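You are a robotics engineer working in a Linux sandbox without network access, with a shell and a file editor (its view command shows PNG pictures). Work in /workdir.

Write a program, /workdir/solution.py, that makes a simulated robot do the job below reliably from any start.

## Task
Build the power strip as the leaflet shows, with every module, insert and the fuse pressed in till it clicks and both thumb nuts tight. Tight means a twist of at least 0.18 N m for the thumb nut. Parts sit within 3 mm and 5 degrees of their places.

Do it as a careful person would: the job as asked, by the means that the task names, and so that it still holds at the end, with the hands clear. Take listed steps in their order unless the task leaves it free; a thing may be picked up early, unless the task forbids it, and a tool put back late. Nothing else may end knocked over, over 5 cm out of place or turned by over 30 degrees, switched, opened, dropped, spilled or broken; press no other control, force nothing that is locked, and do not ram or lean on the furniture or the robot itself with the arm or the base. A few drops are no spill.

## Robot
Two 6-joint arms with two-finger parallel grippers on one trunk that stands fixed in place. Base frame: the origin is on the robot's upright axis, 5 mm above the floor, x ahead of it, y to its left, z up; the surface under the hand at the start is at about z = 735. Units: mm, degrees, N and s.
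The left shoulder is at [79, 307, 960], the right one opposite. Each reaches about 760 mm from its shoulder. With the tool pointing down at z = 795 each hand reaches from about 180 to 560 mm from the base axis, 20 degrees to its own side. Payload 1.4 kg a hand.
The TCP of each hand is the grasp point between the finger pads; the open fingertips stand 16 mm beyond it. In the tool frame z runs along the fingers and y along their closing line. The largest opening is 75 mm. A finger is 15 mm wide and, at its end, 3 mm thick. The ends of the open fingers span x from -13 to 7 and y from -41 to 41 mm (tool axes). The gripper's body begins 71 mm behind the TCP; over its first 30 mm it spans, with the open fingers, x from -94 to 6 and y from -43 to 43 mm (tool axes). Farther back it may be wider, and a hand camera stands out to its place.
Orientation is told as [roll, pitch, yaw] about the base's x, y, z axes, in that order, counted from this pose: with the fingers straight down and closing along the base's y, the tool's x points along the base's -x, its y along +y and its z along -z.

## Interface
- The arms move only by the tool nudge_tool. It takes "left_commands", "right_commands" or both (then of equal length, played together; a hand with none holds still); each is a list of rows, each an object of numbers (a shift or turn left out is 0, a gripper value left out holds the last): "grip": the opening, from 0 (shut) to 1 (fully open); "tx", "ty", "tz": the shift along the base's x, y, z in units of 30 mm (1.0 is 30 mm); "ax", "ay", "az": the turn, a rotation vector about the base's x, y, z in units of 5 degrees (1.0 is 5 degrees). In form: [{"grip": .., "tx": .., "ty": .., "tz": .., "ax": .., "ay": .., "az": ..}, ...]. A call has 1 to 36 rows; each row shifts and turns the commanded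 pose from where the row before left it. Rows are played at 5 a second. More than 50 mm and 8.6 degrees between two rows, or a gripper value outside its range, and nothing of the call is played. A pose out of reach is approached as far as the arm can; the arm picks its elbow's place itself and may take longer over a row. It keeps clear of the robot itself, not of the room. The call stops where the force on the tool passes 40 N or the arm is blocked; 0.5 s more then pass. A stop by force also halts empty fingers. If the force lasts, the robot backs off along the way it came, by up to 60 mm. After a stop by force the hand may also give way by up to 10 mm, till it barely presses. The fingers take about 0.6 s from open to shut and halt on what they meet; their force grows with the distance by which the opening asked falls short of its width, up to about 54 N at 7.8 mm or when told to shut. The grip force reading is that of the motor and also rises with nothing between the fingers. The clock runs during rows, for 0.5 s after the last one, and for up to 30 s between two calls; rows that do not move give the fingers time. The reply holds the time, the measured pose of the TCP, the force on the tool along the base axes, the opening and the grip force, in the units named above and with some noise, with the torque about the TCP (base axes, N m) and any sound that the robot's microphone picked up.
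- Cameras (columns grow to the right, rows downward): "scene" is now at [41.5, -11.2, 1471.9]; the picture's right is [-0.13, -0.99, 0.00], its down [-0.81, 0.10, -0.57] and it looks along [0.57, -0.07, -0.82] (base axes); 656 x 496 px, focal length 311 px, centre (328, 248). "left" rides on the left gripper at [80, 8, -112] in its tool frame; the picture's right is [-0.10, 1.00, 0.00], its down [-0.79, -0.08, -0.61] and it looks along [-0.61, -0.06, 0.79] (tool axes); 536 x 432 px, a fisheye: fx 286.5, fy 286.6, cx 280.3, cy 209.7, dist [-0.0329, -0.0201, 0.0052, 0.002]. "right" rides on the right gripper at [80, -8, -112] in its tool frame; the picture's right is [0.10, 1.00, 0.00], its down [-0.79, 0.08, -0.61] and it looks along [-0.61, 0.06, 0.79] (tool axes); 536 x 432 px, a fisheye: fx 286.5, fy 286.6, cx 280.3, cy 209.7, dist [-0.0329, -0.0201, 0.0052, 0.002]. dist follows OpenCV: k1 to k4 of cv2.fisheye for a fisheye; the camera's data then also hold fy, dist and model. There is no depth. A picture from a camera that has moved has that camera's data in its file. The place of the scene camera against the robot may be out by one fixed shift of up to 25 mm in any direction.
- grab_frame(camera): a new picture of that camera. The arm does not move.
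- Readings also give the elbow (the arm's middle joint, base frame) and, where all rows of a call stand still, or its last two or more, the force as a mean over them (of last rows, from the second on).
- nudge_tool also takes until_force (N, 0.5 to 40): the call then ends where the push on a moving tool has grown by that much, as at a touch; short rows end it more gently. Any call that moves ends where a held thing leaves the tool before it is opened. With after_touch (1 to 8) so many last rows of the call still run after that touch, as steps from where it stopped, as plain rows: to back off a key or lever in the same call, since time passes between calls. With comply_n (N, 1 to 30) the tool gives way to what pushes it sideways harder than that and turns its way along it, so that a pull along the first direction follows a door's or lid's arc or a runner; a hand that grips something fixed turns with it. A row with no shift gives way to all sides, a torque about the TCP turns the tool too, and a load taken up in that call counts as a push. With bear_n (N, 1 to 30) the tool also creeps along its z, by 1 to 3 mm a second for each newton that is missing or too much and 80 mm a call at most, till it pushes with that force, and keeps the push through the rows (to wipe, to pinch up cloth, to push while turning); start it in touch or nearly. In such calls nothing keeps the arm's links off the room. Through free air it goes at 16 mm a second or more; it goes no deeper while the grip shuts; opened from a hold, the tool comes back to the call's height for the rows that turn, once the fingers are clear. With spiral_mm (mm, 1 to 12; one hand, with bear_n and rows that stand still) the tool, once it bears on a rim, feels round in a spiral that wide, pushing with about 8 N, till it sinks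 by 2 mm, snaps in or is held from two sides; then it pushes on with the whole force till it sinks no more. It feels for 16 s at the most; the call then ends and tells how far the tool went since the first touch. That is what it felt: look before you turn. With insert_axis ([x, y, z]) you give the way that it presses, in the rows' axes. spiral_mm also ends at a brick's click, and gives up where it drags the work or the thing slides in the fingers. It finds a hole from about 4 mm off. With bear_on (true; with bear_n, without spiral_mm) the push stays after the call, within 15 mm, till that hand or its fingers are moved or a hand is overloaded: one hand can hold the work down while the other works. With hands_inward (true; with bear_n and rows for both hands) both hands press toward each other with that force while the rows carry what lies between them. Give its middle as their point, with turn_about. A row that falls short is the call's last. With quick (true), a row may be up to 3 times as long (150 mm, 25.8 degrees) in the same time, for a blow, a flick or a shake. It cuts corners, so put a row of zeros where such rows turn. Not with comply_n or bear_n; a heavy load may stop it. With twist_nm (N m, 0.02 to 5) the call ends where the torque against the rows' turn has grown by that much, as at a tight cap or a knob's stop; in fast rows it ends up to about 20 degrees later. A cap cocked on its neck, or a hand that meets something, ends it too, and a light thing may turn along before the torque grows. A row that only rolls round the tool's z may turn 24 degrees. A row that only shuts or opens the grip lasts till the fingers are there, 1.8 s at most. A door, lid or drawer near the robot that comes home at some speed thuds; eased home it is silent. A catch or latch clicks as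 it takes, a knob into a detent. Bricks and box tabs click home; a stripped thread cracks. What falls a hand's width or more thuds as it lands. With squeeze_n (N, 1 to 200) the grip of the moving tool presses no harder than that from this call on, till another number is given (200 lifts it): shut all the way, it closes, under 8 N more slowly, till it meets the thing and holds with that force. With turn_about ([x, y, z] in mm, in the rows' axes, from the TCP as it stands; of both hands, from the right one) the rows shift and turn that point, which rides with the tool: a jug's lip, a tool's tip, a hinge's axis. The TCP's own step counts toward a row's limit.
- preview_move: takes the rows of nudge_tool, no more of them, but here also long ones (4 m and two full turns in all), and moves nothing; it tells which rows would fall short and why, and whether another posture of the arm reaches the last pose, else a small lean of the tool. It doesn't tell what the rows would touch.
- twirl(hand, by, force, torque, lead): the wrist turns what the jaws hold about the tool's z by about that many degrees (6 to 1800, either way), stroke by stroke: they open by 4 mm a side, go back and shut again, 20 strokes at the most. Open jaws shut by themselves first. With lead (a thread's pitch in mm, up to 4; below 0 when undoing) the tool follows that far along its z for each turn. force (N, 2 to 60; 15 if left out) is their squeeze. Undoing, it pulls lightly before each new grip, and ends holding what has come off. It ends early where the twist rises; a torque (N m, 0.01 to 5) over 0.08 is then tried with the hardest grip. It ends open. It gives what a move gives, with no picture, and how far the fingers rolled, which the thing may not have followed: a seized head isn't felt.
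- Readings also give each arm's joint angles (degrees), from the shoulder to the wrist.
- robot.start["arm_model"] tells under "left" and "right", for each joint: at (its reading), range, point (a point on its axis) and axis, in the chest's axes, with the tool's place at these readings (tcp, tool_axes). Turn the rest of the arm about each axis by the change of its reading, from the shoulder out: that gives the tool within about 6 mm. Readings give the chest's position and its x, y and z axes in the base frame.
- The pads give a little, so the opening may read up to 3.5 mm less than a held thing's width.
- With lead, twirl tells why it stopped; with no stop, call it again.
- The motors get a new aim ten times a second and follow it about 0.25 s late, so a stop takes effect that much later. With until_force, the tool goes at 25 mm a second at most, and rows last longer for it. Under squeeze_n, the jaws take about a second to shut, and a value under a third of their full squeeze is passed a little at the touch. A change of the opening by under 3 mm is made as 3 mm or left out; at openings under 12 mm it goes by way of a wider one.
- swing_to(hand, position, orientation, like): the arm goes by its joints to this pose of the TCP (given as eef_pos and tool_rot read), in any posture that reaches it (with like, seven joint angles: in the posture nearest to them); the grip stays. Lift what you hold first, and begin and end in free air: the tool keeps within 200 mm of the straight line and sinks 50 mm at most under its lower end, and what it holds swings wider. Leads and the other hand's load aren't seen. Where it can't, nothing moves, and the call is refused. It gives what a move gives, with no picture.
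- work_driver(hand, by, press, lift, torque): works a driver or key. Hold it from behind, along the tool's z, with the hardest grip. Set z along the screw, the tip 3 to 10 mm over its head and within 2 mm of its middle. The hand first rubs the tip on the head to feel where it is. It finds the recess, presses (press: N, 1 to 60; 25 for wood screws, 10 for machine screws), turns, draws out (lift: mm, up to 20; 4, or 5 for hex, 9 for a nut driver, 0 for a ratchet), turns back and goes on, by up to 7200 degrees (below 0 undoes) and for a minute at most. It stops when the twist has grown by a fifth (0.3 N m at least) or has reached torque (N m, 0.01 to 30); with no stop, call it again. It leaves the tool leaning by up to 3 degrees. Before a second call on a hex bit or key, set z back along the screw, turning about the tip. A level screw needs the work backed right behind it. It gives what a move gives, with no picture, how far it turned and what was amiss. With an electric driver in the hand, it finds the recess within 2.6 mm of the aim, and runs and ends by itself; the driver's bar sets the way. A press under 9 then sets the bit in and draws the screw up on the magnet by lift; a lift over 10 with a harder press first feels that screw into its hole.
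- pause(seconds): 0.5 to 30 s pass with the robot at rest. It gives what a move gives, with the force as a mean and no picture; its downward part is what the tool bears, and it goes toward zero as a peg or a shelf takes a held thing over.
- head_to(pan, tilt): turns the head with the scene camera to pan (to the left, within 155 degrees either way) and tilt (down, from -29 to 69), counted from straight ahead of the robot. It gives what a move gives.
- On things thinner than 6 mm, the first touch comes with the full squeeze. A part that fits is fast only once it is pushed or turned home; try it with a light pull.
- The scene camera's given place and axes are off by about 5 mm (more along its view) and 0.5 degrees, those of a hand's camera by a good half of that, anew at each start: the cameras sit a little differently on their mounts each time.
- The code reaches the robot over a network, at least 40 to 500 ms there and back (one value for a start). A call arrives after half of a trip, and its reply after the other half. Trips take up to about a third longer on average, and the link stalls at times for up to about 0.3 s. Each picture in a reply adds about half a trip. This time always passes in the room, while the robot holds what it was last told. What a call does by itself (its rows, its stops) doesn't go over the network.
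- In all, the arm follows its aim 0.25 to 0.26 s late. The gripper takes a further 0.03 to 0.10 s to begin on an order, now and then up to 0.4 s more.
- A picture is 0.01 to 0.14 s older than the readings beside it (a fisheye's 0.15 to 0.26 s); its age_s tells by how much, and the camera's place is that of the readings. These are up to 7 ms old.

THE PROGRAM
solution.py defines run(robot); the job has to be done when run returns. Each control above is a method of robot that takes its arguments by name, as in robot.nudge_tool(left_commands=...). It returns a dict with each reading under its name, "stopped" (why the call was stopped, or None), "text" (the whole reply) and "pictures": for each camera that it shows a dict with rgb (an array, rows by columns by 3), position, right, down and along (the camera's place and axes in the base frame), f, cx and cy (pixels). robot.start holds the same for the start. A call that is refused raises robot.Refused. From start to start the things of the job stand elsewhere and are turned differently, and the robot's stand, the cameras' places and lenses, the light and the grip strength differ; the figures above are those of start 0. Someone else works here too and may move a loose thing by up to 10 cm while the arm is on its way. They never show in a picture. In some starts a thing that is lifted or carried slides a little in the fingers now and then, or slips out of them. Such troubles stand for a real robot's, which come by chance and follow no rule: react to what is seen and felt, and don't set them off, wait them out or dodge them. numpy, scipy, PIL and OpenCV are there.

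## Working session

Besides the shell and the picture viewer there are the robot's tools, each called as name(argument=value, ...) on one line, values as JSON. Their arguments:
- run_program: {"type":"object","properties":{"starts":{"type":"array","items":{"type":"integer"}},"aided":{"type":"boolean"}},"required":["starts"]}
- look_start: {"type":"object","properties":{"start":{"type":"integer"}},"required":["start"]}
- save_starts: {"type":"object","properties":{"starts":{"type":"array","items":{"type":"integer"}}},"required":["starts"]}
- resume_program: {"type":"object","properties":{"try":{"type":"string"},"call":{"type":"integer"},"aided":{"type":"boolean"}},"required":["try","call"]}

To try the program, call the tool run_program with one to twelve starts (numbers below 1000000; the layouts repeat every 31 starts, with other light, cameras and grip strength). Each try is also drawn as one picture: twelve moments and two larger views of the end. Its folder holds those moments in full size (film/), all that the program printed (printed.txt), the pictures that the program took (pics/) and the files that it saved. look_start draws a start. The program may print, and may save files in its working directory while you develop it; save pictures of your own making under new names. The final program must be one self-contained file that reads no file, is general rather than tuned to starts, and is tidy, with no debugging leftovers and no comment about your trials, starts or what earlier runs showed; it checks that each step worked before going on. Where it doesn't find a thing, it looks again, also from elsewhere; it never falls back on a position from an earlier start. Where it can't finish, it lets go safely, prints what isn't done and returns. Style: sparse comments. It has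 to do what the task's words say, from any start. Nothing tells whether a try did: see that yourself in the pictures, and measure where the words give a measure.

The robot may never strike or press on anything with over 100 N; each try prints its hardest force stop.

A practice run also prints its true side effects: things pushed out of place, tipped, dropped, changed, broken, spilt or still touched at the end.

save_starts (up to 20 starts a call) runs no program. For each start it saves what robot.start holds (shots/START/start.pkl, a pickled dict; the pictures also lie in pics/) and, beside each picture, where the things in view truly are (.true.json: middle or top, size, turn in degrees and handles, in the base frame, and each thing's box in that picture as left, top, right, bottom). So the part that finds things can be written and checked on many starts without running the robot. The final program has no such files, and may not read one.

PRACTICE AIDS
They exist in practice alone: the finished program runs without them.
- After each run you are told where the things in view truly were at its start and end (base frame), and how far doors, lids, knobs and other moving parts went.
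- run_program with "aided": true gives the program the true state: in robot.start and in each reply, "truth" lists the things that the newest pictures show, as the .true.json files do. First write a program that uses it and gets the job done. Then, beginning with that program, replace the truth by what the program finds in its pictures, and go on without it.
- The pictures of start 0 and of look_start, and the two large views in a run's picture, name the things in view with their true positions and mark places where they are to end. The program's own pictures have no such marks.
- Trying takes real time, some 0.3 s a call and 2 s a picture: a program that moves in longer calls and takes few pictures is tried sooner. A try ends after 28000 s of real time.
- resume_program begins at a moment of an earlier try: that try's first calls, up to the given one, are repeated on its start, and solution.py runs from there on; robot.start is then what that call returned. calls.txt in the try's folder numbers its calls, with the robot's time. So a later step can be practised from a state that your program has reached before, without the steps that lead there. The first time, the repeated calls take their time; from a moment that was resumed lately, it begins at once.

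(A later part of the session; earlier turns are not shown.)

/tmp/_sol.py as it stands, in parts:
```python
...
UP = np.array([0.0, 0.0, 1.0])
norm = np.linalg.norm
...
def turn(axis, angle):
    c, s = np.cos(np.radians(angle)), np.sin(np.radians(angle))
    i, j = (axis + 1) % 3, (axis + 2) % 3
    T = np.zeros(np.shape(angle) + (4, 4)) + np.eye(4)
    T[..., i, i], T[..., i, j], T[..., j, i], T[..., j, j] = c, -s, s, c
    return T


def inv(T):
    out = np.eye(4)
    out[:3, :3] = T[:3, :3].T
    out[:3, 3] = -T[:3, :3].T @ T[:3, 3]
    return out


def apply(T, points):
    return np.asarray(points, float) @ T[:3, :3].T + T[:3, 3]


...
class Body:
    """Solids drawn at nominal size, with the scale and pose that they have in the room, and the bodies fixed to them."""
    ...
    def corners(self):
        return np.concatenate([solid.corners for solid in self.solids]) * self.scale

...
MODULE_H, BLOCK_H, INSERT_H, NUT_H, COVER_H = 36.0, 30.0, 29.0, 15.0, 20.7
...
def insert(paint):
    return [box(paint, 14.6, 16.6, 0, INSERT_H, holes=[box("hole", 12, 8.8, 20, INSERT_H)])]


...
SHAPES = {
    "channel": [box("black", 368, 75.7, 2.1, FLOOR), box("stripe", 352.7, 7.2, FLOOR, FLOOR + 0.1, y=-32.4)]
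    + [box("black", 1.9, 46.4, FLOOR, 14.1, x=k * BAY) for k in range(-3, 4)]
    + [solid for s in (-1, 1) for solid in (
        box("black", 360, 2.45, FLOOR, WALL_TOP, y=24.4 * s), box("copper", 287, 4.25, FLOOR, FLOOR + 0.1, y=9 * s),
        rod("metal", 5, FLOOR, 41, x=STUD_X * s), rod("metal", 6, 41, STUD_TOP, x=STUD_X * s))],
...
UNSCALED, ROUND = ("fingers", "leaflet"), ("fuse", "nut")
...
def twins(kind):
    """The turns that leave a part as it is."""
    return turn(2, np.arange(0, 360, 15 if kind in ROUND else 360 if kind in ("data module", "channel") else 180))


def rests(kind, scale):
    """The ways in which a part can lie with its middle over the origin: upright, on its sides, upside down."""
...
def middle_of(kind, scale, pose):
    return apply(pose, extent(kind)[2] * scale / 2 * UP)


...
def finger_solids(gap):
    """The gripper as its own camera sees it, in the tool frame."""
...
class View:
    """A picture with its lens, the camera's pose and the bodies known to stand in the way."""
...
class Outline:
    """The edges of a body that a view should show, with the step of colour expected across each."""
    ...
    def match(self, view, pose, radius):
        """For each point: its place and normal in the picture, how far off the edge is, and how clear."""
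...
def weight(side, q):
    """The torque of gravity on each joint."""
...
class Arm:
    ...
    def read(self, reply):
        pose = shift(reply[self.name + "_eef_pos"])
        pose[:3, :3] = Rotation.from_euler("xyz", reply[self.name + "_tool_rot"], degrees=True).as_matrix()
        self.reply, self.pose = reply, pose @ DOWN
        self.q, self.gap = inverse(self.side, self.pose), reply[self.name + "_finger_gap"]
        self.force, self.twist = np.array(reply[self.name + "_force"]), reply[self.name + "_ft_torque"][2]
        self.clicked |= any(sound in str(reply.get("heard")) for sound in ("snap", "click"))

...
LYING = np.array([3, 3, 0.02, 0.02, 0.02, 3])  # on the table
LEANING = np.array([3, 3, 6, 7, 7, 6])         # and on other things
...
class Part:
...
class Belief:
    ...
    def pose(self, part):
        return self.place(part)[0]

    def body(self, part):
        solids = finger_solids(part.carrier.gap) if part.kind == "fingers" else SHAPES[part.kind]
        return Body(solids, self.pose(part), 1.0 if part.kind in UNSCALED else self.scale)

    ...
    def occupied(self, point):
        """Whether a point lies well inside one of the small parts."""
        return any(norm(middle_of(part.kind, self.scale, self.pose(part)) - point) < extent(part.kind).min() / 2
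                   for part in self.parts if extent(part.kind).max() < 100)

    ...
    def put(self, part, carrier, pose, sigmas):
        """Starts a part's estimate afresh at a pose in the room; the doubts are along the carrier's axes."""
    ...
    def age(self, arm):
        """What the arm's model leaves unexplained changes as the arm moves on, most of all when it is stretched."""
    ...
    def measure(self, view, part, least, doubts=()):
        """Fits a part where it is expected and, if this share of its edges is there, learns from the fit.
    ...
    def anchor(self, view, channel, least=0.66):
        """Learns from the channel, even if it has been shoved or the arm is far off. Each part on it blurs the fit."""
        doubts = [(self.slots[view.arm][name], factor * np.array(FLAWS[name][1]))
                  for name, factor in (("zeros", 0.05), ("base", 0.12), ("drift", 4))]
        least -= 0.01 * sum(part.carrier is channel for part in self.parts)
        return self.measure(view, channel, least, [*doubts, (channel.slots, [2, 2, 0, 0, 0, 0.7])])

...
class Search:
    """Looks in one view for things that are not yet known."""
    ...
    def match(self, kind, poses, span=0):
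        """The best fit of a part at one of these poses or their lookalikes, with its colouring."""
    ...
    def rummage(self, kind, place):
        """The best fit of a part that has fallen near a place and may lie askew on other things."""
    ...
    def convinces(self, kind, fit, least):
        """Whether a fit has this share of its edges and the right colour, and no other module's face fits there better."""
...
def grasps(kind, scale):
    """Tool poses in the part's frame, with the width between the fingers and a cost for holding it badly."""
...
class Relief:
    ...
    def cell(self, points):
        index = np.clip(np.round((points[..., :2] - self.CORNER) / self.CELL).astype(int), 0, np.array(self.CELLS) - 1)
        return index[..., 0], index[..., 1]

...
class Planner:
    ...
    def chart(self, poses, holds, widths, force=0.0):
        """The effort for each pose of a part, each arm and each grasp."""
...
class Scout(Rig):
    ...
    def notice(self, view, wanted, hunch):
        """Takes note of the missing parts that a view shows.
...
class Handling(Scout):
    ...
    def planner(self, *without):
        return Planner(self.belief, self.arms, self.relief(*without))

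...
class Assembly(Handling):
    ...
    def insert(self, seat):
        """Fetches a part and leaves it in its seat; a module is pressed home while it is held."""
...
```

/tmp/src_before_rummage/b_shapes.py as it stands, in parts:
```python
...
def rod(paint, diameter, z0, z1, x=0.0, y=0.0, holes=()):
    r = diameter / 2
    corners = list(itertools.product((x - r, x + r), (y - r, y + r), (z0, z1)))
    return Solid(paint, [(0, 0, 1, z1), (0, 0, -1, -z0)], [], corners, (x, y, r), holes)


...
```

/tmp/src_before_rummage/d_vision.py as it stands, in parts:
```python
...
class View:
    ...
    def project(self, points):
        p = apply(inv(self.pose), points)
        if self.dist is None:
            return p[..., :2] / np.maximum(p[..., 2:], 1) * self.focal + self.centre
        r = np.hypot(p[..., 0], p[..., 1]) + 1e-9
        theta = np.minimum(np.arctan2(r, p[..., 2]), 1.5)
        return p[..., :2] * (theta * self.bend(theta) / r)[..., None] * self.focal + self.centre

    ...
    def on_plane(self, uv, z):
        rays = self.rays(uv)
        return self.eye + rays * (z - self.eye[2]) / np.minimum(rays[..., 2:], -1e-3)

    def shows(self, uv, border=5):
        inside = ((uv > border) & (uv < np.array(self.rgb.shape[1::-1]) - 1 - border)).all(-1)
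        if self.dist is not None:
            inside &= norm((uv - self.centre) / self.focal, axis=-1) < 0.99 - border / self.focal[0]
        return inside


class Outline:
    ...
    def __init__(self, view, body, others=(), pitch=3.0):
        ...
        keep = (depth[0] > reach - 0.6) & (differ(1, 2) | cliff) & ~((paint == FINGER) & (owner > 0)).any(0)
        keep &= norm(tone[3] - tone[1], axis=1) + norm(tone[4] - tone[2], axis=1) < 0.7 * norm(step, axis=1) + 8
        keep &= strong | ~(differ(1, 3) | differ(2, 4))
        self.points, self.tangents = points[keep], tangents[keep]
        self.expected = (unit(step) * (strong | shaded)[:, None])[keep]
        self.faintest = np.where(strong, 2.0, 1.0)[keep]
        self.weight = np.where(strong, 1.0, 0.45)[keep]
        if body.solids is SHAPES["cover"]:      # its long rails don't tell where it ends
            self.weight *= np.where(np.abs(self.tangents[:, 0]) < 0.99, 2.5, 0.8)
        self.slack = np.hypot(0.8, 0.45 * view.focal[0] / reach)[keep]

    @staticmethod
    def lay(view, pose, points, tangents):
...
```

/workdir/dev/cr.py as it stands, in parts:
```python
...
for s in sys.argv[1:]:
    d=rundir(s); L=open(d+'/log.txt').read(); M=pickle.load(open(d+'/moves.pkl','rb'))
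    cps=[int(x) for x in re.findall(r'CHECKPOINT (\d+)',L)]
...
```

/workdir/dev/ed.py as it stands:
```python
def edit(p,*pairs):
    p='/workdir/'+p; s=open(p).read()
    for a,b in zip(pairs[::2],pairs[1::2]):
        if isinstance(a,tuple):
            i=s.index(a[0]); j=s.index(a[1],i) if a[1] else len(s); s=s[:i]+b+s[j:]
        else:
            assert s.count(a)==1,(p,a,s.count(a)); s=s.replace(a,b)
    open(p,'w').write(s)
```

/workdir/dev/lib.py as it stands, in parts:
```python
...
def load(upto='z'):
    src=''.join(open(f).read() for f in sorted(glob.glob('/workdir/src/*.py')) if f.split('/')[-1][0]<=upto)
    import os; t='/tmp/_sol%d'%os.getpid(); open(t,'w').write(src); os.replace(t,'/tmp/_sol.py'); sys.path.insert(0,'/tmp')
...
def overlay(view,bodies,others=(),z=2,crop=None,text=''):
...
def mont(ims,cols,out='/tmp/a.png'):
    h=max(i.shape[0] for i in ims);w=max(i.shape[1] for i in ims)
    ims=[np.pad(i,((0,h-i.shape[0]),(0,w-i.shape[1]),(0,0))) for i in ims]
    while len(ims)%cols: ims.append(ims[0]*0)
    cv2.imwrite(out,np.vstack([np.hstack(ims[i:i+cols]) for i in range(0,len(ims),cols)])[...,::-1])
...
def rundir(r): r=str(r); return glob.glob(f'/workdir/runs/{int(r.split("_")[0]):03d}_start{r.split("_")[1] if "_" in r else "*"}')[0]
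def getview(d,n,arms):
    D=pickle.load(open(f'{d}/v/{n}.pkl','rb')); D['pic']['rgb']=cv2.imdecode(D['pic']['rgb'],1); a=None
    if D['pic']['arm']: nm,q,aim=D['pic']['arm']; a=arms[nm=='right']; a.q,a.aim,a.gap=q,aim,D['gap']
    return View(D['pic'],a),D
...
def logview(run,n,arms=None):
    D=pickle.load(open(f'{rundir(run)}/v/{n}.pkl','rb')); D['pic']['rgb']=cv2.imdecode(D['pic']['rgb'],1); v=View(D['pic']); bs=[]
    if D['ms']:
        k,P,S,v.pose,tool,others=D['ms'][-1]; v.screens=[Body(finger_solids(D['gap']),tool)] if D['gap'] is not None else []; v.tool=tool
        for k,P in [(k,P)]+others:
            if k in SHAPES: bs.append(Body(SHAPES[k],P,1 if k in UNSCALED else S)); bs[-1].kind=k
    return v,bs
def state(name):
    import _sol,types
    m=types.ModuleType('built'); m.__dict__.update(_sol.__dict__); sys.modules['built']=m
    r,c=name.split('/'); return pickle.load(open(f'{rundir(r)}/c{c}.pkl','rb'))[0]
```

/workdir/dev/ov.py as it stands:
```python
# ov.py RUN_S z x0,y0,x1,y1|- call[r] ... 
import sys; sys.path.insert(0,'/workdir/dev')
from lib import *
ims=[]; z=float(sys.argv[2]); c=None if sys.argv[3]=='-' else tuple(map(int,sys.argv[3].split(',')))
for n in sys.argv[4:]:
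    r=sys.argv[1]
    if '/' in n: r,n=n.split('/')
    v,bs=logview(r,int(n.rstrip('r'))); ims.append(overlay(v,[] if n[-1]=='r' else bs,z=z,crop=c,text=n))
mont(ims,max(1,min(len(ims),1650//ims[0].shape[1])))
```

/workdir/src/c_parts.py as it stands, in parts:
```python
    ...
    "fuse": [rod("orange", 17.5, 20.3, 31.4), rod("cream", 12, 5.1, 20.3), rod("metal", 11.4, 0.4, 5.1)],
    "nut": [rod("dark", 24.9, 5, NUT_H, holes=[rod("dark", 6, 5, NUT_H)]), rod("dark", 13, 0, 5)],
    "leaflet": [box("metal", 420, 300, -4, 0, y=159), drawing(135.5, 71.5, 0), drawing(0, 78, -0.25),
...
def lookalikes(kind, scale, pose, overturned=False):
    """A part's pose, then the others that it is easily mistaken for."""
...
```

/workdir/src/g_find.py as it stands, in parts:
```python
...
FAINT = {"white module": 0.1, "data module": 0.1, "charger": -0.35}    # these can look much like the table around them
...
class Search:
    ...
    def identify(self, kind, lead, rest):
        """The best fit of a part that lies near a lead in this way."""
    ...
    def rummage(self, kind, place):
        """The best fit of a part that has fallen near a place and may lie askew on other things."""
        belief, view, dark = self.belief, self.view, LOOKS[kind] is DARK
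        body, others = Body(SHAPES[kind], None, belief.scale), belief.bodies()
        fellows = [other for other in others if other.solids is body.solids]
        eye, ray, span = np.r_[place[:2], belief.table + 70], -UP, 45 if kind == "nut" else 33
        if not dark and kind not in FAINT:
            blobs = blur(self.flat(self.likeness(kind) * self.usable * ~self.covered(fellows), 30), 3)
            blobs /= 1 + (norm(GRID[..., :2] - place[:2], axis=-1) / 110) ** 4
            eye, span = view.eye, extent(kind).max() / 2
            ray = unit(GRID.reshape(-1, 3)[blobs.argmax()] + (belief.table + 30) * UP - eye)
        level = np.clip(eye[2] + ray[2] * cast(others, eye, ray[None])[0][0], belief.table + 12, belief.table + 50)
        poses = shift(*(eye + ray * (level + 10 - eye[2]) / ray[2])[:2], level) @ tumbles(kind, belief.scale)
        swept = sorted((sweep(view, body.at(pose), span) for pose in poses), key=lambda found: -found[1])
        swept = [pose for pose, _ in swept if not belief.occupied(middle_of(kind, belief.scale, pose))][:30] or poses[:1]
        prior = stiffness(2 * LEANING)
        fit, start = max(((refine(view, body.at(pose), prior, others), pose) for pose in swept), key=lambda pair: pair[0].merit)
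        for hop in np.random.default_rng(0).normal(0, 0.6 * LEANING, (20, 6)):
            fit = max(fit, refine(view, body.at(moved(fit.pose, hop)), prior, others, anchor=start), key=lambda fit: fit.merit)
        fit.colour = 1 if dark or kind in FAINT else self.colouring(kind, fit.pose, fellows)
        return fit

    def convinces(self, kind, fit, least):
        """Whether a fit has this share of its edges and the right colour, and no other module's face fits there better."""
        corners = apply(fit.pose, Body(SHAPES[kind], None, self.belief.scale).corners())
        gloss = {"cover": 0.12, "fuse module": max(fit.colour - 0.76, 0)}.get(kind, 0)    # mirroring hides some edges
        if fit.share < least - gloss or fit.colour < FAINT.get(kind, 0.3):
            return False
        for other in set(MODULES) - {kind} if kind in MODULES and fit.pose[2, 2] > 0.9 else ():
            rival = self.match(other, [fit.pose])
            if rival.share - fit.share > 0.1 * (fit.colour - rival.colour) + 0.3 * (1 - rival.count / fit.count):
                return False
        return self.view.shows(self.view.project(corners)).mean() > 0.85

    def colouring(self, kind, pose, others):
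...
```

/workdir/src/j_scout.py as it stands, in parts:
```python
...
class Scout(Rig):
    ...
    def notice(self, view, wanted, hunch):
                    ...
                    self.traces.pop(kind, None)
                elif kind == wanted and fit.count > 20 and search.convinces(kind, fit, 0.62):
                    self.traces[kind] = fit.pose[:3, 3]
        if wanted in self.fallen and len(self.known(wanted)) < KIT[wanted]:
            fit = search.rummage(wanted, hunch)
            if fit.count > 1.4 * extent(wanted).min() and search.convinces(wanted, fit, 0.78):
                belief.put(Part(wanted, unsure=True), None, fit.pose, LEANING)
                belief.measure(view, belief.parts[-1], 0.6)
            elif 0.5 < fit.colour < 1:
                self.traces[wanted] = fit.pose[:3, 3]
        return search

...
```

View /tmp/a.png

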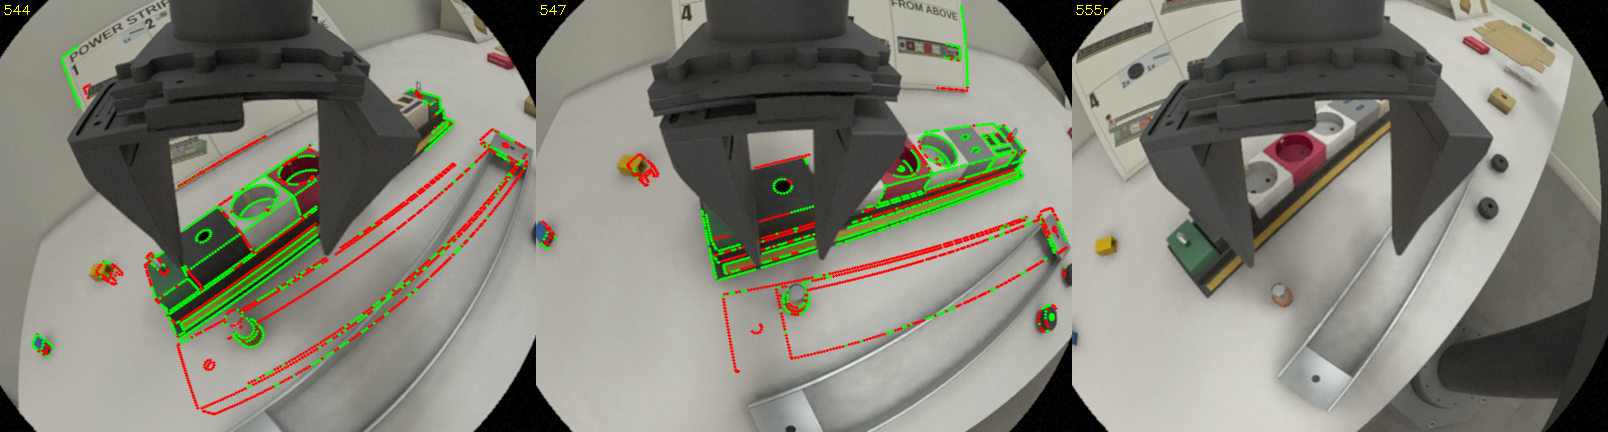

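```bash
cd /workdir && export OMP_NUM_THREADS=1 && cat > /tmp/t.py <<'E'
import sys; sys.path.insert(0,'/workdir/dev')
from lib import *
job=state('66_207/799'); B=job.belief
v,bs=logview('66_207',796); P=bs[0].pose; print(bs[0].kind,P, B.table)
L=[p for p in B.parts if p.kind=='leaflet'][0]; print(apply(inv(B.pose(L)@turn(0,-60)),P[:3,3]), apply(inv(B.pose(job.channel)),P[:3,3]))
part=Part('nut'); B.put(part,None,P,LYING)
pl=job.planner(part); holds,widths,flaws=grasps('nut',B.scale)
R=pl.relief
for dx in range(-60,61,6): print(dx, R.maps[R.cell(P[:3,3]+[dx,0,0])]-B.table)
c=pl.chart(P@twins('nut'),holds,widths); print(c.min((0,2)))
E
python3 /tmp/t.py; python3 dev/ov.py 66_207 1.5 - 794 799
```

```text
nut [[  1.     0.     0.   548.45]
 [ -0.     1.    -0.    61.76]
 [ -0.     0.     1.   732.88]
 [  0.     0.     0.     1.  ]] 732.8714796782962
[56.68 -9.55  0.02] [-44.51 -58.22  -0.03]
-60 [41.55 44.55 48.55 54.55]
-54 [41.55 44.55 48.55 54.55]
-48 [41.55 44.55 48.55 54.55]
-42 [41.55 44.55 48.55 54.55]
-36 [41.55 44.55 48.55 54.55]
-30 [ 6.94 43.79 48.55 54.55]
-24 [ 6.94  9.94 47.79 54.55]
-18 [-98.     9.84  13.94  53.79]
-12 [-98.   -95.   -91.    19.94]
-6 [-98.   -95.   -91.    28.65]
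0 [-98.   -95.    22.65  41.64]
6 [15.65 18.65 35.64 54.64]
12 [15.65 31.64 48.64 54.64]
18 [28.64 44.64 48.64 67.63]
24 [41.64 57.63 61.63 80.62]
30 [54.63 57.63 74.62 93.61]
36 [67.62 70.62 87.61 93.61]
42 [ 67.62  83.61  87.61 106.6 ]
48 [ 80.61  96.6  100.6  119.59]
54 [ 93.6  109.59 113.59 132.58]
60 [106.59 109.59 126.58 145.57]
[inf inf]
```

View /tmp/a.png

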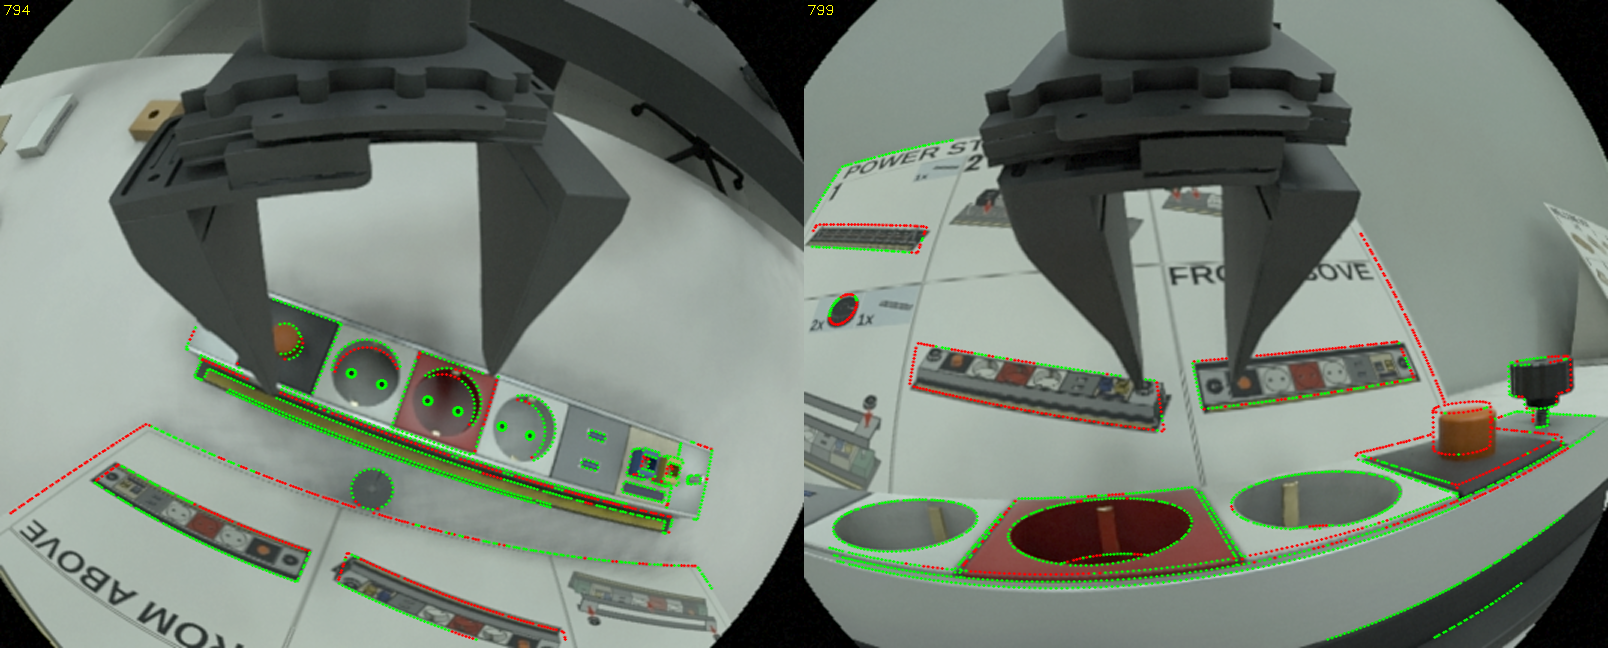

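```bash
cd /workdir && export OMP_NUM_THREADS=1 && sed -n 60,144p src/b_shapes.py; cat src/e_arm.py | sed -n 60,145p; ls runs/066_start198 runs/066_start205 runs/066_start200
```

```text
        if self.tube:
            x, y, r = self.tube
            heights = self.corners[:, 2].min(), self.corners[:, 2].max()
            a = np.linspace(0, 2 * np.pi, max(12, int(2 * np.pi * r / spacing)), endpoint=False)
            for z in heights:
                found.append(np.c_[x + r * np.cos(a), y + r * np.sin(a), z + 0 * a, -np.sin(a), np.cos(a), 0 * a])
            away = np.hypot(eye[0] - x, eye[1] - y)
            for side in (-1, 1) if away > r else ():
                a = np.arctan2(eye[1] - y, eye[0] - x) + side * np.arccos(r / away)
                lines.append([np.array([x + r * np.cos(a), y + r * np.sin(a), z]) for z in heights])
        for a, b in lines:
            n = int(norm(b - a) / spacing + 0.3)
            if n:
                found.append(np.c_[a + np.outer((np.arange(n) + 0.5) / n, b - a), np.tile(unit(b - a), (n, 1))])
        for hole in self.holes:
            found += hole.edges(eye, spacing)
        return found


def box(paint, length, width, z0, z1, x=0.0, y=0.0, holes=()):
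    lo, hi = np.array([x - length / 2, y - width / 2, z0]), np.array([x + length / 2, y + width / 2, z1])
    corners = np.array(list(itertools.product(*zip(lo, hi))))
    lines = [(a, b) for a, b in itertools.combinations(corners, 2) if (a != b).sum() == 1]
    if z1 - z0 < 0.5:
        lines = [(a, b) for a, b in lines if a[2] == b[2] == z1]
    return Solid(paint, np.c_[np.r_[np.eye(3), -np.eye(3)], np.r_[hi, -lo]], lines, corners, holes=holes)


def rod(paint, diameter, z0, z1, x=0.0, y=0.0, holes=()):
    r = diameter / 2
    corners = list(itertools.product((x - r, x + r), (y - r, y + r), (z0, z1)))
    return Solid(paint, [(0, 0, 1, z1), (0, 0, -1, -z0)], [], corners, (x, y, r), holes)


def wedge(paint, corners, lines=()):
    corners = np.array(corners, float)
    planes = np.unique(ConvexHull(corners).equations.round(5), axis=0) * [1, 1, 1, -1]
    return Solid(paint, planes, [(corners[i], corners[j]) for i, j in lines], corners)


@dataclass
class Body:
    """Solids drawn at nominal size, with the scale and pose that they have in the room, and the bodies fixed to them."""
    solids: list
    pose: np.ndarray
    scale: float = 1.0
    riders: tuple = ()

    def at(self, pose):
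        return Body(self.solids, pose, self.scale, [rider.at(pose @ inv(self.pose) @ rider.pose) for rider in self.riders])

    def edges(self, eye, spacing):
        points, tangents = [], []
        for body in (self, *self.riders):
            local, seen_from = inv(self.pose) @ body.pose, apply(inv(body.pose), eye) / body.scale
            found = np.concatenate([e for solid in body.solids for e in solid.edges(seen_from, spacing / body.scale)])
            points.append(apply(local, found[:, :3] * body.scale))
            tangents.append(found[:, 3:] @ local[:3, :3].T)
        return np.concatenate(points), np.concatenate(tangents)

    def corners(self):
        return np.concatenate([solid.corners for solid in self.solids]) * self.scale

    def bounds(self):
        return self.corners().min(0), self.corners().max(0)


def cast(bodies, eye, rays):
    """Distance, normal, paint and body index of what each ray meets first; else the table."""
    n = len(rays)
    depth, normal, paint, owner = np.full(n, np.inf), np.tile(UP, (n, 1)), np.zeros(n, int), np.full(n, -1)
    for index, body in enumerate(piece for body in bodies for piece in (body, *body.riders)):
        origin, local = (eye - body.pose[:3, 3]) @ body.pose[:3, :3] / body.scale, rays @ body.pose[:3, :3]
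        for solid in body.solids:
            to = solid.middle - origin
            near = np.flatnonzero(to @ to - np.maximum(local @ to, 0) ** 2 < solid.radius ** 2)
            if len(near):
                t, faces, paints = solid.hit(origin, local[near])
                first = t * body.scale < depth[near]
                i = near[first]
                depth[i], paint[i], owner[i] = t[first] * body.scale, paints[first], index
                normal[i] = faces[first] @ body.pose[:3, :3].T
    return depth, normal, paint, owner




def weight(side, q):
    """The torque of gravity on each joint."""
    chain = frames(side, q)[1:]
    spots = [(mass, frame[..., :3, :] @ np.r_[spot, 1]) for (mass, spot), frame in zip(MASSES, chain[1:])]
    levers = [sum(mass * (spot - frame[..., :3, 3]) for mass, spot in spots[max(i - 1, 0):]) for i, frame in enumerate(chain)]
    moments = [np.cross(lever, frame[..., :3, axis])[..., 2] for lever, frame, (_, axis) in zip(levers, chain, LINKS)]
    return np.stack(moments, -1) / 102


def drag(side, q):
    """The degrees by which friction keeps each joint behind its aim."""
    return np.array([0.21, 0.15, 0.15, 0.33, 0.38, 0.34]) + np.repeat([0.066, 0.3], 3) * np.abs(weight(side, q))


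def line(A, B, stride):
    """Poses from A (left out) to B, about so many millimetres apart."""
    step = offset(A, B)
    n = int(np.ceil(max(norm(step[:3]), 4 * norm(step[3:]), 1e-3) / stride))
    return [moved(A, step * (i + 1) / n) for i in range(n)]


class Trouble(Exception):
    """Something has failed that another attempt may put right."""


class Arm:
    """Moves one arm in terms of its own readings, making up for the friction in its joints."""

    def __init__(self, robot, name):
        self.robot, self.name, self.side = robot, name, 1 if name == "left" else -1
        self.clicked, self.bias, self.berth = False, 0, BERTH
        self.read(robot.start)
        self.aim = self.q

    def read(self, reply):
        pose = shift(reply[self.name + "_eef_pos"])
        pose[:3, :3] = Rotation.from_euler("xyz", reply[self.name + "_tool_rot"], degrees=True).as_matrix()
        self.reply, self.pose = reply, pose @ DOWN
        self.q, self.gap = inverse(self.side, self.pose), reply[self.name + "_finger_gap"]
        self.force, self.twist = np.array(reply[self.name + "_force"]), reply[self.name + "_ft_torque"][2]
        self.clicked |= any(sound in str(reply.get("heard")) for sound in ("snap", "click"))

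    def play(self, aims=(), gap=None, rest=0, **options):
        """Sends the joints' aims, one to a row."""
        rows = []
        for aim in np.clip(np.reshape(aims, (-1, 6)), LOWEST, HIGHEST):
            for n in itertools.count(1):
                poses = frames(self.side, np.linspace(self.aim, aim, n + 1))[-1]
                poses[:, :3, 3] = poses[:, :3, 3].round(1)   # the robot takes shifts in tenths of a millimetre
                steps = np.array([offset(a, b) for a, b in zip(poses, poses[1:])])
                if norm(steps[:, :3], axis=1).max() < 48 and norm(steps[:, 3:], axis=1).max() < 8.4:
                    break
            rows += [dict(zip(("tx", "ty", "tz", "ax", "ay", "az"), map(float, step / [30, 30, 30, 5, 5, 5])))
                     for step in steps]
            self.aim = aim
        rows += [{} for _ in range(rest)]
        if gap is not None:
            rows[0]["grip"] = float(np.clip(gap / OPEN, 0, 1))
        for first in range(0, len(rows), 36):
            try:
                self.read(self.robot.nudge_tool(**{self.name + "_commands": rows[first:first + 36]}, **options))
                complaint = self.reply["stopped"] or [self.reply[key] for key in self.reply if "out of reach" in key]
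            except self.robot.Refused as refusal:
                complaint = f"refused: {refusal}"
            if complaint:
                self.berth += 4 * ("robot's body" in str(complaint))
                self.reset_aim()
                raise Trouble(f"the {self.name} arm stopped short: {complaint}")

    def reset_aim(self):
        """After a stop the robot's aim is unknown; a swing to where the hand is makes it known again."""
        pose = {"position": self.reply[self.name + "_eef_pos"], "orientation": self.reply[self.name + "_tool_rot"]}
        self.aim = self.q
        with contextlib.suppress(self.robot.Refused):
            self.read(self.robot.swing_to(hand=self.name, **pose))

    def follow(self, path, **options):
        """Goes along joint angles, of which the first are the present ones, with each aim ahead by its joint's drag."""
        self.play(path[1:] + drag(self.side, path[1:]) * np.tanh(25 * len(path) * np.diff(path, axis=0)), **options)

    def relax(self):
        self.play(np.linspace(self.aim, self.q, 4)[1:])


runs/066_start198:
c159.pkl
c77.pkl
calls.txt
film
film.png
ident.txt
log.txt
moves.pkl
pics
printed.txt
solution.py
start.pkl
v

runs/066_start200:
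c121.pkl
c178.pkl
c220.pkl
c249.pkl
c272.pkl
c316.pkl
c371.pkl
c416.pkl
c450.pkl
c505.pkl
c563.pkl
c605.pkl
c626.pkl
c703.pkl
c80.pkl
calls.txt
film
film.png
ident.txt
log.txt
moves.pkl
pics
printed.txt
solution.py
start.pkl
v

runs/066_start205:
c160.pkl
c81.pkl
calls.txt
film
film.png
ident.txt
log.txt
moves.pkl
pics
printed.txt
solution.py
start.pkl
v
```

```bash
cd /workdir && export OMP_NUM_THREADS=1 && cp -r src /tmp/src_066 && cat > dev/dk.py <<'E'
# dk.py PART : rummage on dark-on-dark cases
import sys; sys.path.insert(0,'/workdir/dev')
from lib import *
CASES=[('66_198',159,'fuse module',[98,100,109,145,147,159]),('66_203',191,'fuse module',[136,138,140,189,191,180]),('66_205',160,'fuse module',[100,102,111,113,125,147])]
ims=[]
for i,(r,c,kind,n) in enumerate((r,c,k,n) for r,c,k,ns in CASES for n in ns):
    if i%2!=int(sys.argv[1]): continue
    job=state(f'{r}/{c}'); B=job.belief; v,D=getview(rundir(r),n,job.arms); B.age(v.arm); B.anchor(v,job.channel)
    hunch={'66_198':[-118,15,30],'66_203':[-120,0,30],'66_205':[-120,-10,30]}[r]; t=apply(B.pose(job.channel),np.array(hunch)+[float(sys.argv[2]),0,0])
    if r=='66_198': t=logview(r,98)[0].on_plane(np.array([0,0.]),780)*0+logview(r,98)[1][0].pose[:3,3] if float(sys.argv[2])==0 else t
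    t0=time.time(); S=Search(B,v); f=S.rummage(kind,t)
    print(r,n,S.convinces(kind,f,0.78),'share %.2f n %.0f col %.2f'%(f.share,f.count,f.colour),np.round(apply(inv(B.pose(job.channel)),middle_of(kind,B.scale,f.pose))),np.round(f.pose[:3,2],2),'%.0fs'%(time.time()-t0),flush=True)
    ims.append(overlay(v,[Body(SHAPES[kind],f.pose,B.scale)],z=1.6,crop=200,text=f'{r}/{n} {f.share:.2f}'))
mont(ims,5,'/tmp/a%s.png'%sys.argv[1])
E
python3 - <<'E'
import sys; sys.path.insert(0,'/workdir/dev')
from ed import edit
edit('src/d_vision.py','''            self.weight *= np.where(np.abs(self.tangents[:, 0]) < 0.99, 2.5, 0.8)
''','''            self.weight *= np.where(np.abs(self.tangents[:, 0]) < 0.99, 2.5, 0.8)
        if body.solids is SHAPES["fuse module"]:    # on the channel, little but its hole stands out
            self.weight *= np.where(norm(self.points - MODULE_H * body.scale * UP, axis=1) < 8, 4, 0.8)
''')
E
(python3 dev/dk.py 0 0 > /tmp/o0 & python3 dev/dk.py 1 0 > /tmp/o1; wait); sort /tmp/o0 /tmp/o1; python3 -c "
import cv2,numpy as np; cv2.imwrite('/tmp/a.png',np.vstack([cv2.imread('/tmp/a%d.png'%i) for i in (0,1)]))"
```

```text
66_198 100 True share 0.63 n 73 col 1.00 [-114.   -5.   26.] [0.19 0.41 0.89] 7s
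66_198 109 True share 0.57 n 85 col 1.00 [-69.  -3.  31.] [0.17 0.3  0.94] 7s
66_198 145 True share 0.57 n 80 col 1.00 [-80.  -4.  21.] [0.18 0.21 0.96] 7s
66_198 147 False share 0.54 n 87 col 1.00 [-84.  -6.  28.] [-0.06 -0.63  0.77] 7s
66_198 159 False share 0.38 n 36 col 1.00 [-52.   7.  31.] [-0.12  0.24  0.96] 6s
66_198 98 False share 0.51 n 78 col 1.00 [-85.  -4.  38.] [-0.04 -0.5   0.87] 6s
66_203 136 True share 0.87 n 117 col 1.00 [-130.   -1.   36.] [0.21 0.16 0.97] 7s
66_203 138 True share 0.92 n 148 col 1.00 [-131.    2.   36.] [0.1  0.09 0.99] 7s
66_203 140 True share 0.93 n 143 col 1.00 [-131.    0.   33.] [0.04 0.1  0.99] 7s
66_203 180 True share 0.70 n 113 col 1.00 [-129.   38.   31.] [0.26 0.2  0.94] 7s
66_203 189 True share 0.86 n 114 col 1.00 [-129.   -2.   35.] [0.15 0.26 0.95] 7s
66_203 191 True share 0.85 n 150 col 1.00 [-131.    1.   37.] [0.04 0.19 0.98] 7s
66_205 100 True share 0.84 n 91 col 1.00 [-130.  -11.   27.] [0.18 0.01 0.98] 6s
66_205 102 True share 0.83 n 131 col 1.00 [-128.   -8.   34.] [0.2  0.   0.98] 7s
66_205 111 True share 0.87 n 101 col 1.00 [-124.  -12.   30.] [0.16 0.27 0.95] 6s
66_205 113 True share 0.93 n 150 col 1.00 [-130.  -13.   34.] [ 0.22 -0.01  0.98] 7s
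66_205 125 True share 0.85 n 109 col 1.00 [-124.  -12.   30.] [0.16 0.26 0.95] 6s
66_205 147 True share 0.84 n 113 col 1.00 [-124.  -12.   31.] [0.17 0.26 0.95] 6s
```

View /tmp/a.png

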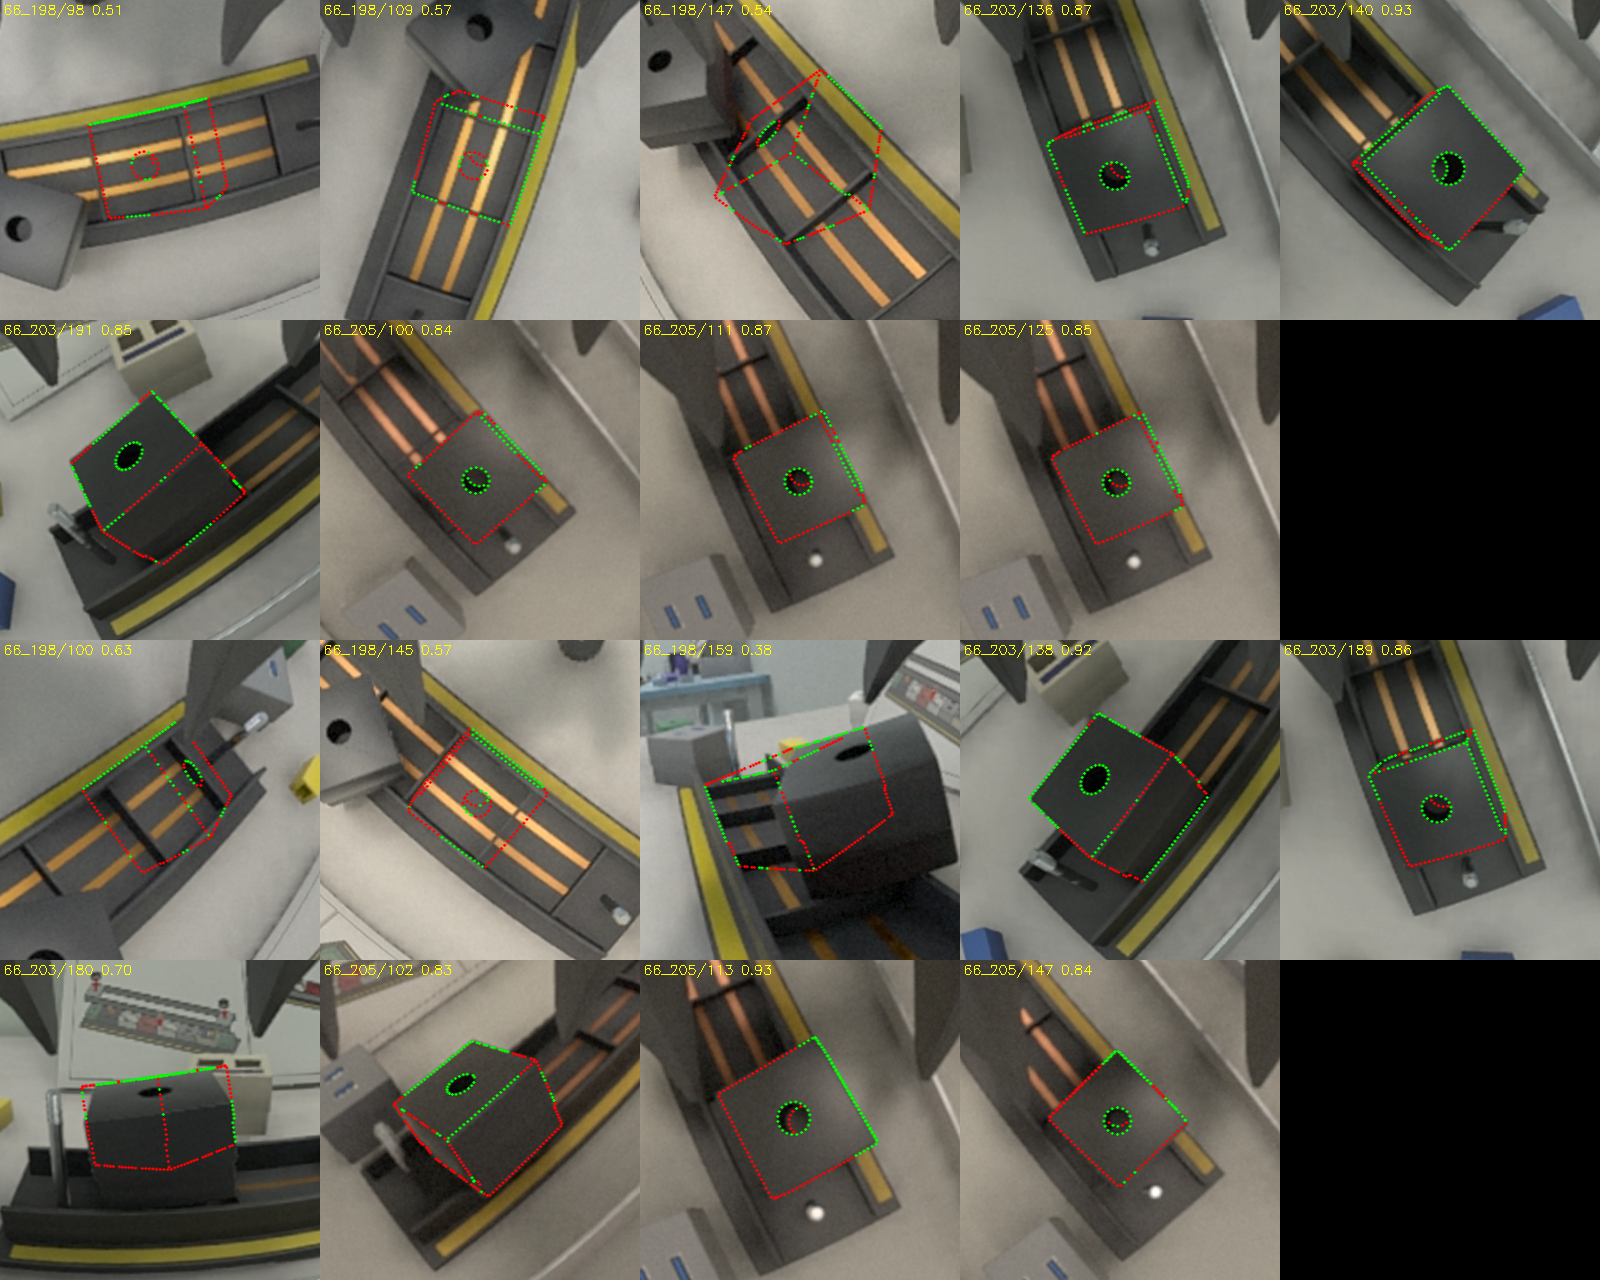

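```bash
cd /workdir && export OMP_NUM_THREADS=1 && cat > /tmp/t.py <<'E'
import sys,re; sys.path.insert(0,'/workdir/dev')
from lib import *
R=[]
for d in sorted(glob.glob('/workdir/runs/06[0146]_*')+glob.glob('/workdir/runs/05[13]_*')):
    r=d.split('/')[-1].replace('start','')
    ns=sorted({int(m) for m in re.findall(r'see (\d+) fuse module',open(d+'/log.txt').read())})
    for k,n in enumerate(ns):
        try: D=pickle.load(open(f'{d}/v/{n}.pkl','rb'))
        except Exception: continue
        D['pic']['rgb']=cv2.imdecode(D['pic']['rgb'],1); v=View(D['pic'])
        kk,P,S,v.pose,tool,others=[m for m in D['ms'] if m[0]=='fuse module'][-1]
        v.screens=[Body(finger_solids(D['gap']),tool)]; O=[Body(SHAPES[k_],p,1 if k_ in UNSCALED else S) for k_,p in others]
        b=Body(SHAPES['fuse module'],P,S); o=Outline(v,b,O)
        if len(o.points)<8: continue
        uv,ac,gap,cl=o.match(v,P,2); ok=cl*(np.abs(gap)<o.slack); hole=norm(o.points-MODULE_H*S*UP,axis=1)<8; w0=o.weight/np.where(hole,4,.8)
        R.append((r,n,k,w0@ok/w0.sum(),o.weight@ok/o.weight.sum(),ok[hole].mean() if hole.any() else np.nan,o.weight[hole].sum()/o.weight.sum(),norm(P[:3,3]-v.eye)))
A=np.array([x[2:] for x in R]); print(len(A),'mean',np.nanmean(A,0)); print(np.percentile(A[:,2]-A[:,1],[0,1,5,25,50,75,95]))
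for x in sorted(R,key=lambda x:x[4]-x[3])[:14]: print(x[:3],np.round(x[3:],2))
f=A[:,0]==0; print('first',np.sort(A[f,1])[:10],np.sort(A[f,2])[:10])
print('below .72',(A[:,1]<.72).sum(),(A[:,2]<.72).sum(),'below .62',(A[:,1]<.62).sum(),(A[:,2]<.62).sum())
E
python3 /tmp/t.py
```

```text
637 mean [  4.58   0.83   0.84   0.87   0.36 213.5 ]
[-0.32 -0.24 -0.08 -0.    0.01  0.03  0.08]
('053_27', 285, 5) [  0.78   0.46   0.     0.51 228.94]
('061_182', 334, 5) [  0.71   0.42   0.12   0.62 230.82]
('066_205', 111, 4) [  0.7    0.45   0.     0.45 252.55]
('066_198', 133, 8) [  0.71   0.46   0.06   0.47 255.91]
('066_198', 157, 12) [  0.73   0.49   0.11   0.49 251.58]
('066_205', 147, 11) [  0.61   0.37   0.     0.49 239.72]
('060_176', 333, 5) [  0.81   0.57   0.17   0.47 220.03]
('066_205', 158, 13) [  0.72   0.48   0.     0.41 240.63]
('066_205', 125, 7) [  0.75   0.52   0.07   0.43 249.07]
('066_205', 136, 9) [  0.74   0.51   0.     0.39 249.24]
('066_198', 121, 6) [  0.54   0.31   0.06   0.59 260.63]
('066_205', 100, 2) [  0.59   0.37   0.     0.47 256.18]
('066_198', 98, 2) [  0.67   0.49   0.17   0.46 254.12]
('060_174', 308, 6) [  0.91   0.74   0.     0.24 237.36]
first [0.71 0.72 0.72 0.72 0.76 0.76 0.81 0.81 0.82 0.83] [0.74 0.77 0.82 0.82 0.84 0.84 0.84 0.88 0.88 0.88]
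below .72 109 109 below .62 54 63
```

```bash
cd /workdir && export OMP_NUM_THREADS=1 && python3 - <<'E'
import sys; sys.path.insert(0,'/workdir/dev')
from ed import edit
edit('src/d_vision.py','axis=1) < 8, 4, 0.8)','axis=1) < 8, 5, 1)')
edit('src/g_find.py','fit.colour = 1 if dark or','fit.colour = 0.5 if dark or',
'''        if fit.share < least - gloss or fit.colour < FAINT.get(kind, 0.3):
            return False
''','''        overturned = {"fuse": 0.15, "white module": 0.45 * (fit.count > 40)}.get(kind, 0) * (fit.pose[2, 2] < 0.1)
        if fit.share < least - gloss or fit.colour < FAINT.get(kind, 0.3) - overturned:
            return False
''',
'''        return self.view.shows(self.view.project(corners)).mean() > 0.85
''','''        return self.view.shows(self.view.project(corners)).mean() > 0.85 and not self.belief.occupied(corners.mean(0))
''')
edit('src/j_scout.py','elif 0.5 < fit.colour < 1:','elif fit.colour > 0.5:')
E
cat > /tmp/t.py <<'E'
import sys; sys.path.insert(0,'/workdir/dev')
from lib import *
ims=[]
for n in (646,648,657,659,670,681):
    r='66_200'; job=state(f'{r}/703'); B=job.belief; v,D=getview(rundir(r),n,job.arms); B.age(v.arm); B.anchor(v,job.channel); t=logview(r,646)[1][0].pose[:3,3]
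    S=Search(B,v); h=np.r_[t[:2],90,0]
    for rest in rests('nut',B.scale):
        f=S.identify('nut',h,rest); print(n,'id',round(f.share,2),round(f.count),round(f.colour,2),np.round(f.pose[:3,2],2))
    f=S.rummage('nut',h); print(n,'rum',S.convinces('nut',f,.78),round(f.share,2),round(f.count),np.round(f.pose[:3,2],2),middle_of('nut',B.scale,f.pose)-[0,0,B.table])
    ims.append(overlay(v,[Body(SHAPES['nut'],f.pose,B.scale)],z=3,crop=90,text=f'{r}/{n} {f.share:.2f}'))
mont(ims,6)
E
python3 /tmp/t.py
```

```text
646 id 0.95 18 0.97 [-0.  0.  1.]
646 id 0.95 18 0.97 [-0.  0.  1.]
646 id 0.95 18 0.97 [-0.  0.  1.]
646 rum True 0.95 34 [ 0.35  0.03 -0.94] [ 435.87 -193.06   12.61]
648 id 0.48 26 0 [-0.  0.  1.]
648 id 0.61 33 0.26 [-0.92 -0.39  0.  ]
648 id 0.49 27 0 [ 0.  0. -1.]
648 rum False 0.61 19 [-0.58  0.03 -0.82] [ 439.15 -212.54   21.47]
657 id 0.96 26 0.98 [ 0. -0.  1.]
657 id 0.96 25 0.98 [-0. -0.  1.]
657 id 0.96 26 0.98 [ 0. -0.  1.]
657 rum True 0.91 39 [-0.63  0.03  0.77] [ 437.42 -193.59   11.65]
659 id 0.47 23 0 [-0. -0.  1.]
659 id 0.61 33 0.45 [-0.98  0.22  0.  ]
659 id 0.5 26 0 [ 0.  0. -1.]
659 rum True 0.85 40 [ 0.58 -0.    0.81] [ 439.54 -195.58   20.74]
670 id 0.42 22 0 [ 0. -0.  1.]
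670 id 0.56 30 0.5 [-0.97 -0.25  0.  ]
670 id 0.52 27 0.5 [ 0.  0. -1.]
670 rum False 0.62 34 [-0.23 -0.13  0.96] [ 428.49 -192.45   15.38]
681 id 0.51 24 0.46 [-0. -0.  1.]
681 id 0.64 36 0.42 [-0.98  0.2   0.  ]
681 id 0.52 26 0.2 [-0. -0.  1.]
681 rum False 0.6 20 [0.6  0.01 0.8 ] [ 445.94 -203.95   16.44]
```

View /tmp/a.png

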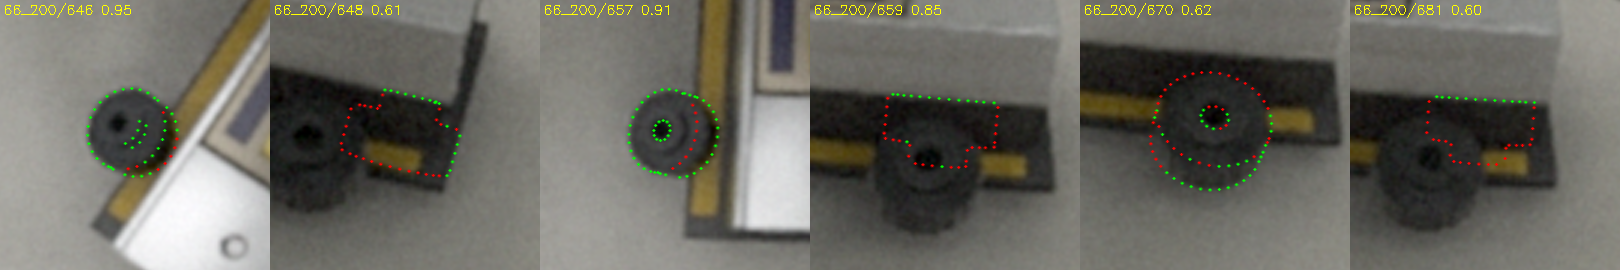

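```bash
cd /workdir && export OMP_NUM_THREADS=1 && sed -n 1,58p src/b_shapes.py | grep -n "PAINT" ; python3 - <<'E'
import sys; sys.path.insert(0,'/workdir/dev')
from ed import edit
edit('src/c_parts.py','rod("dark", 13, 0, 5)],','rod("dark", 13, 0, 5, holes=[rod("hole", 6, 0, 4)])],')
E
cat > /tmp/t.py <<'E'
import sys; sys.path.insert(0,'/workdir/dev')
from lib import *
ims=[]
for n in (646,657,668,679,690,701):
    r='66_200'; job=state(f'{r}/703'); B=job.belief; v,D=getview(rundir(r),n,job.arms); B.age(v.arm); B.anchor(v,job.channel); t=logview(r,646)[1][0].pose[:3,3]
    S=Search(B,v); h=np.r_[t[:2],90,0]
    job.notice(v,'nut',h); p=B.parts[-1]; print(n,p.kind,p.carrier,np.round(B.pose(p)[:3,2],2))
    f=S.rummage('nut',h) if 0 else None
    ims.append(overlay(v,[B.body(p)],z=3,crop=90,text=f'{r}/{n}'))
    v,D=getview(rundir(r),n+2,job.arms); B.age(v.arm); B.anchor(v,job.channel)
    P=B.pose(p)
    for Q in lookalikes('nut',B.scale,P,True):
        B.put(p,None,Q,LYING/4)
        f=B.measure(v,p,0.3,[(p.slots,LEANING/2)]); print('   ',round(f.share,2),round(f.count),np.round(f.pose[:3,2],2))
        ims.append(overlay(v,[B.body(p)],z=3,crop=90,text=f'{r}/{n+2} {f.share:.2f}'))
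mont(ims,6)
E
python3 /tmp/t.py
```

```text
4:PAINT = {
11:PAINT_NAMES = list(PAINT)
12:PAINT_RGB = np.array([PAINT[name] or (130, 130, 135) for name in PAINT_NAMES], float)
13:FINGER, METAL = PAINT_NAMES.index("finger"), PAINT_NAMES.index("metal")
20:        self.paint = PAINT_NAMES.index(paint)
646 nut None [-0.  0.  1.]
    0.46 24 [-0. -0.  1.]
    0.47 32 [ 0.    0.01 -1.  ]
657 nut None [-0.  0.  1.]
    0.44 23 [0. 0. 1.]
    0.52 35 [ 0.01  0.   -1.  ]
668 nut None [ 0. -0.  1.]
    0.41 22 [0. 0. 1.]
    0.46 30 [ 0.01  0.01 -1.  ]
679 nut None [0. 0. 1.]
    0.5 24 [-0. -0.  1.]
    0.46 30 [ 0.01  0.   -1.  ]
690 nut None [ 0. -0.  1.]
    0.48 25 [-0.  0.  1.]
    0.47 30 [ 0.01  0.01 -1.  ]
701 nut None [0. 0. 1.]
    0.5 25 [-0. -0.  1.]
    0.53 36 [ 0.02 -0.   -1.  ]
```

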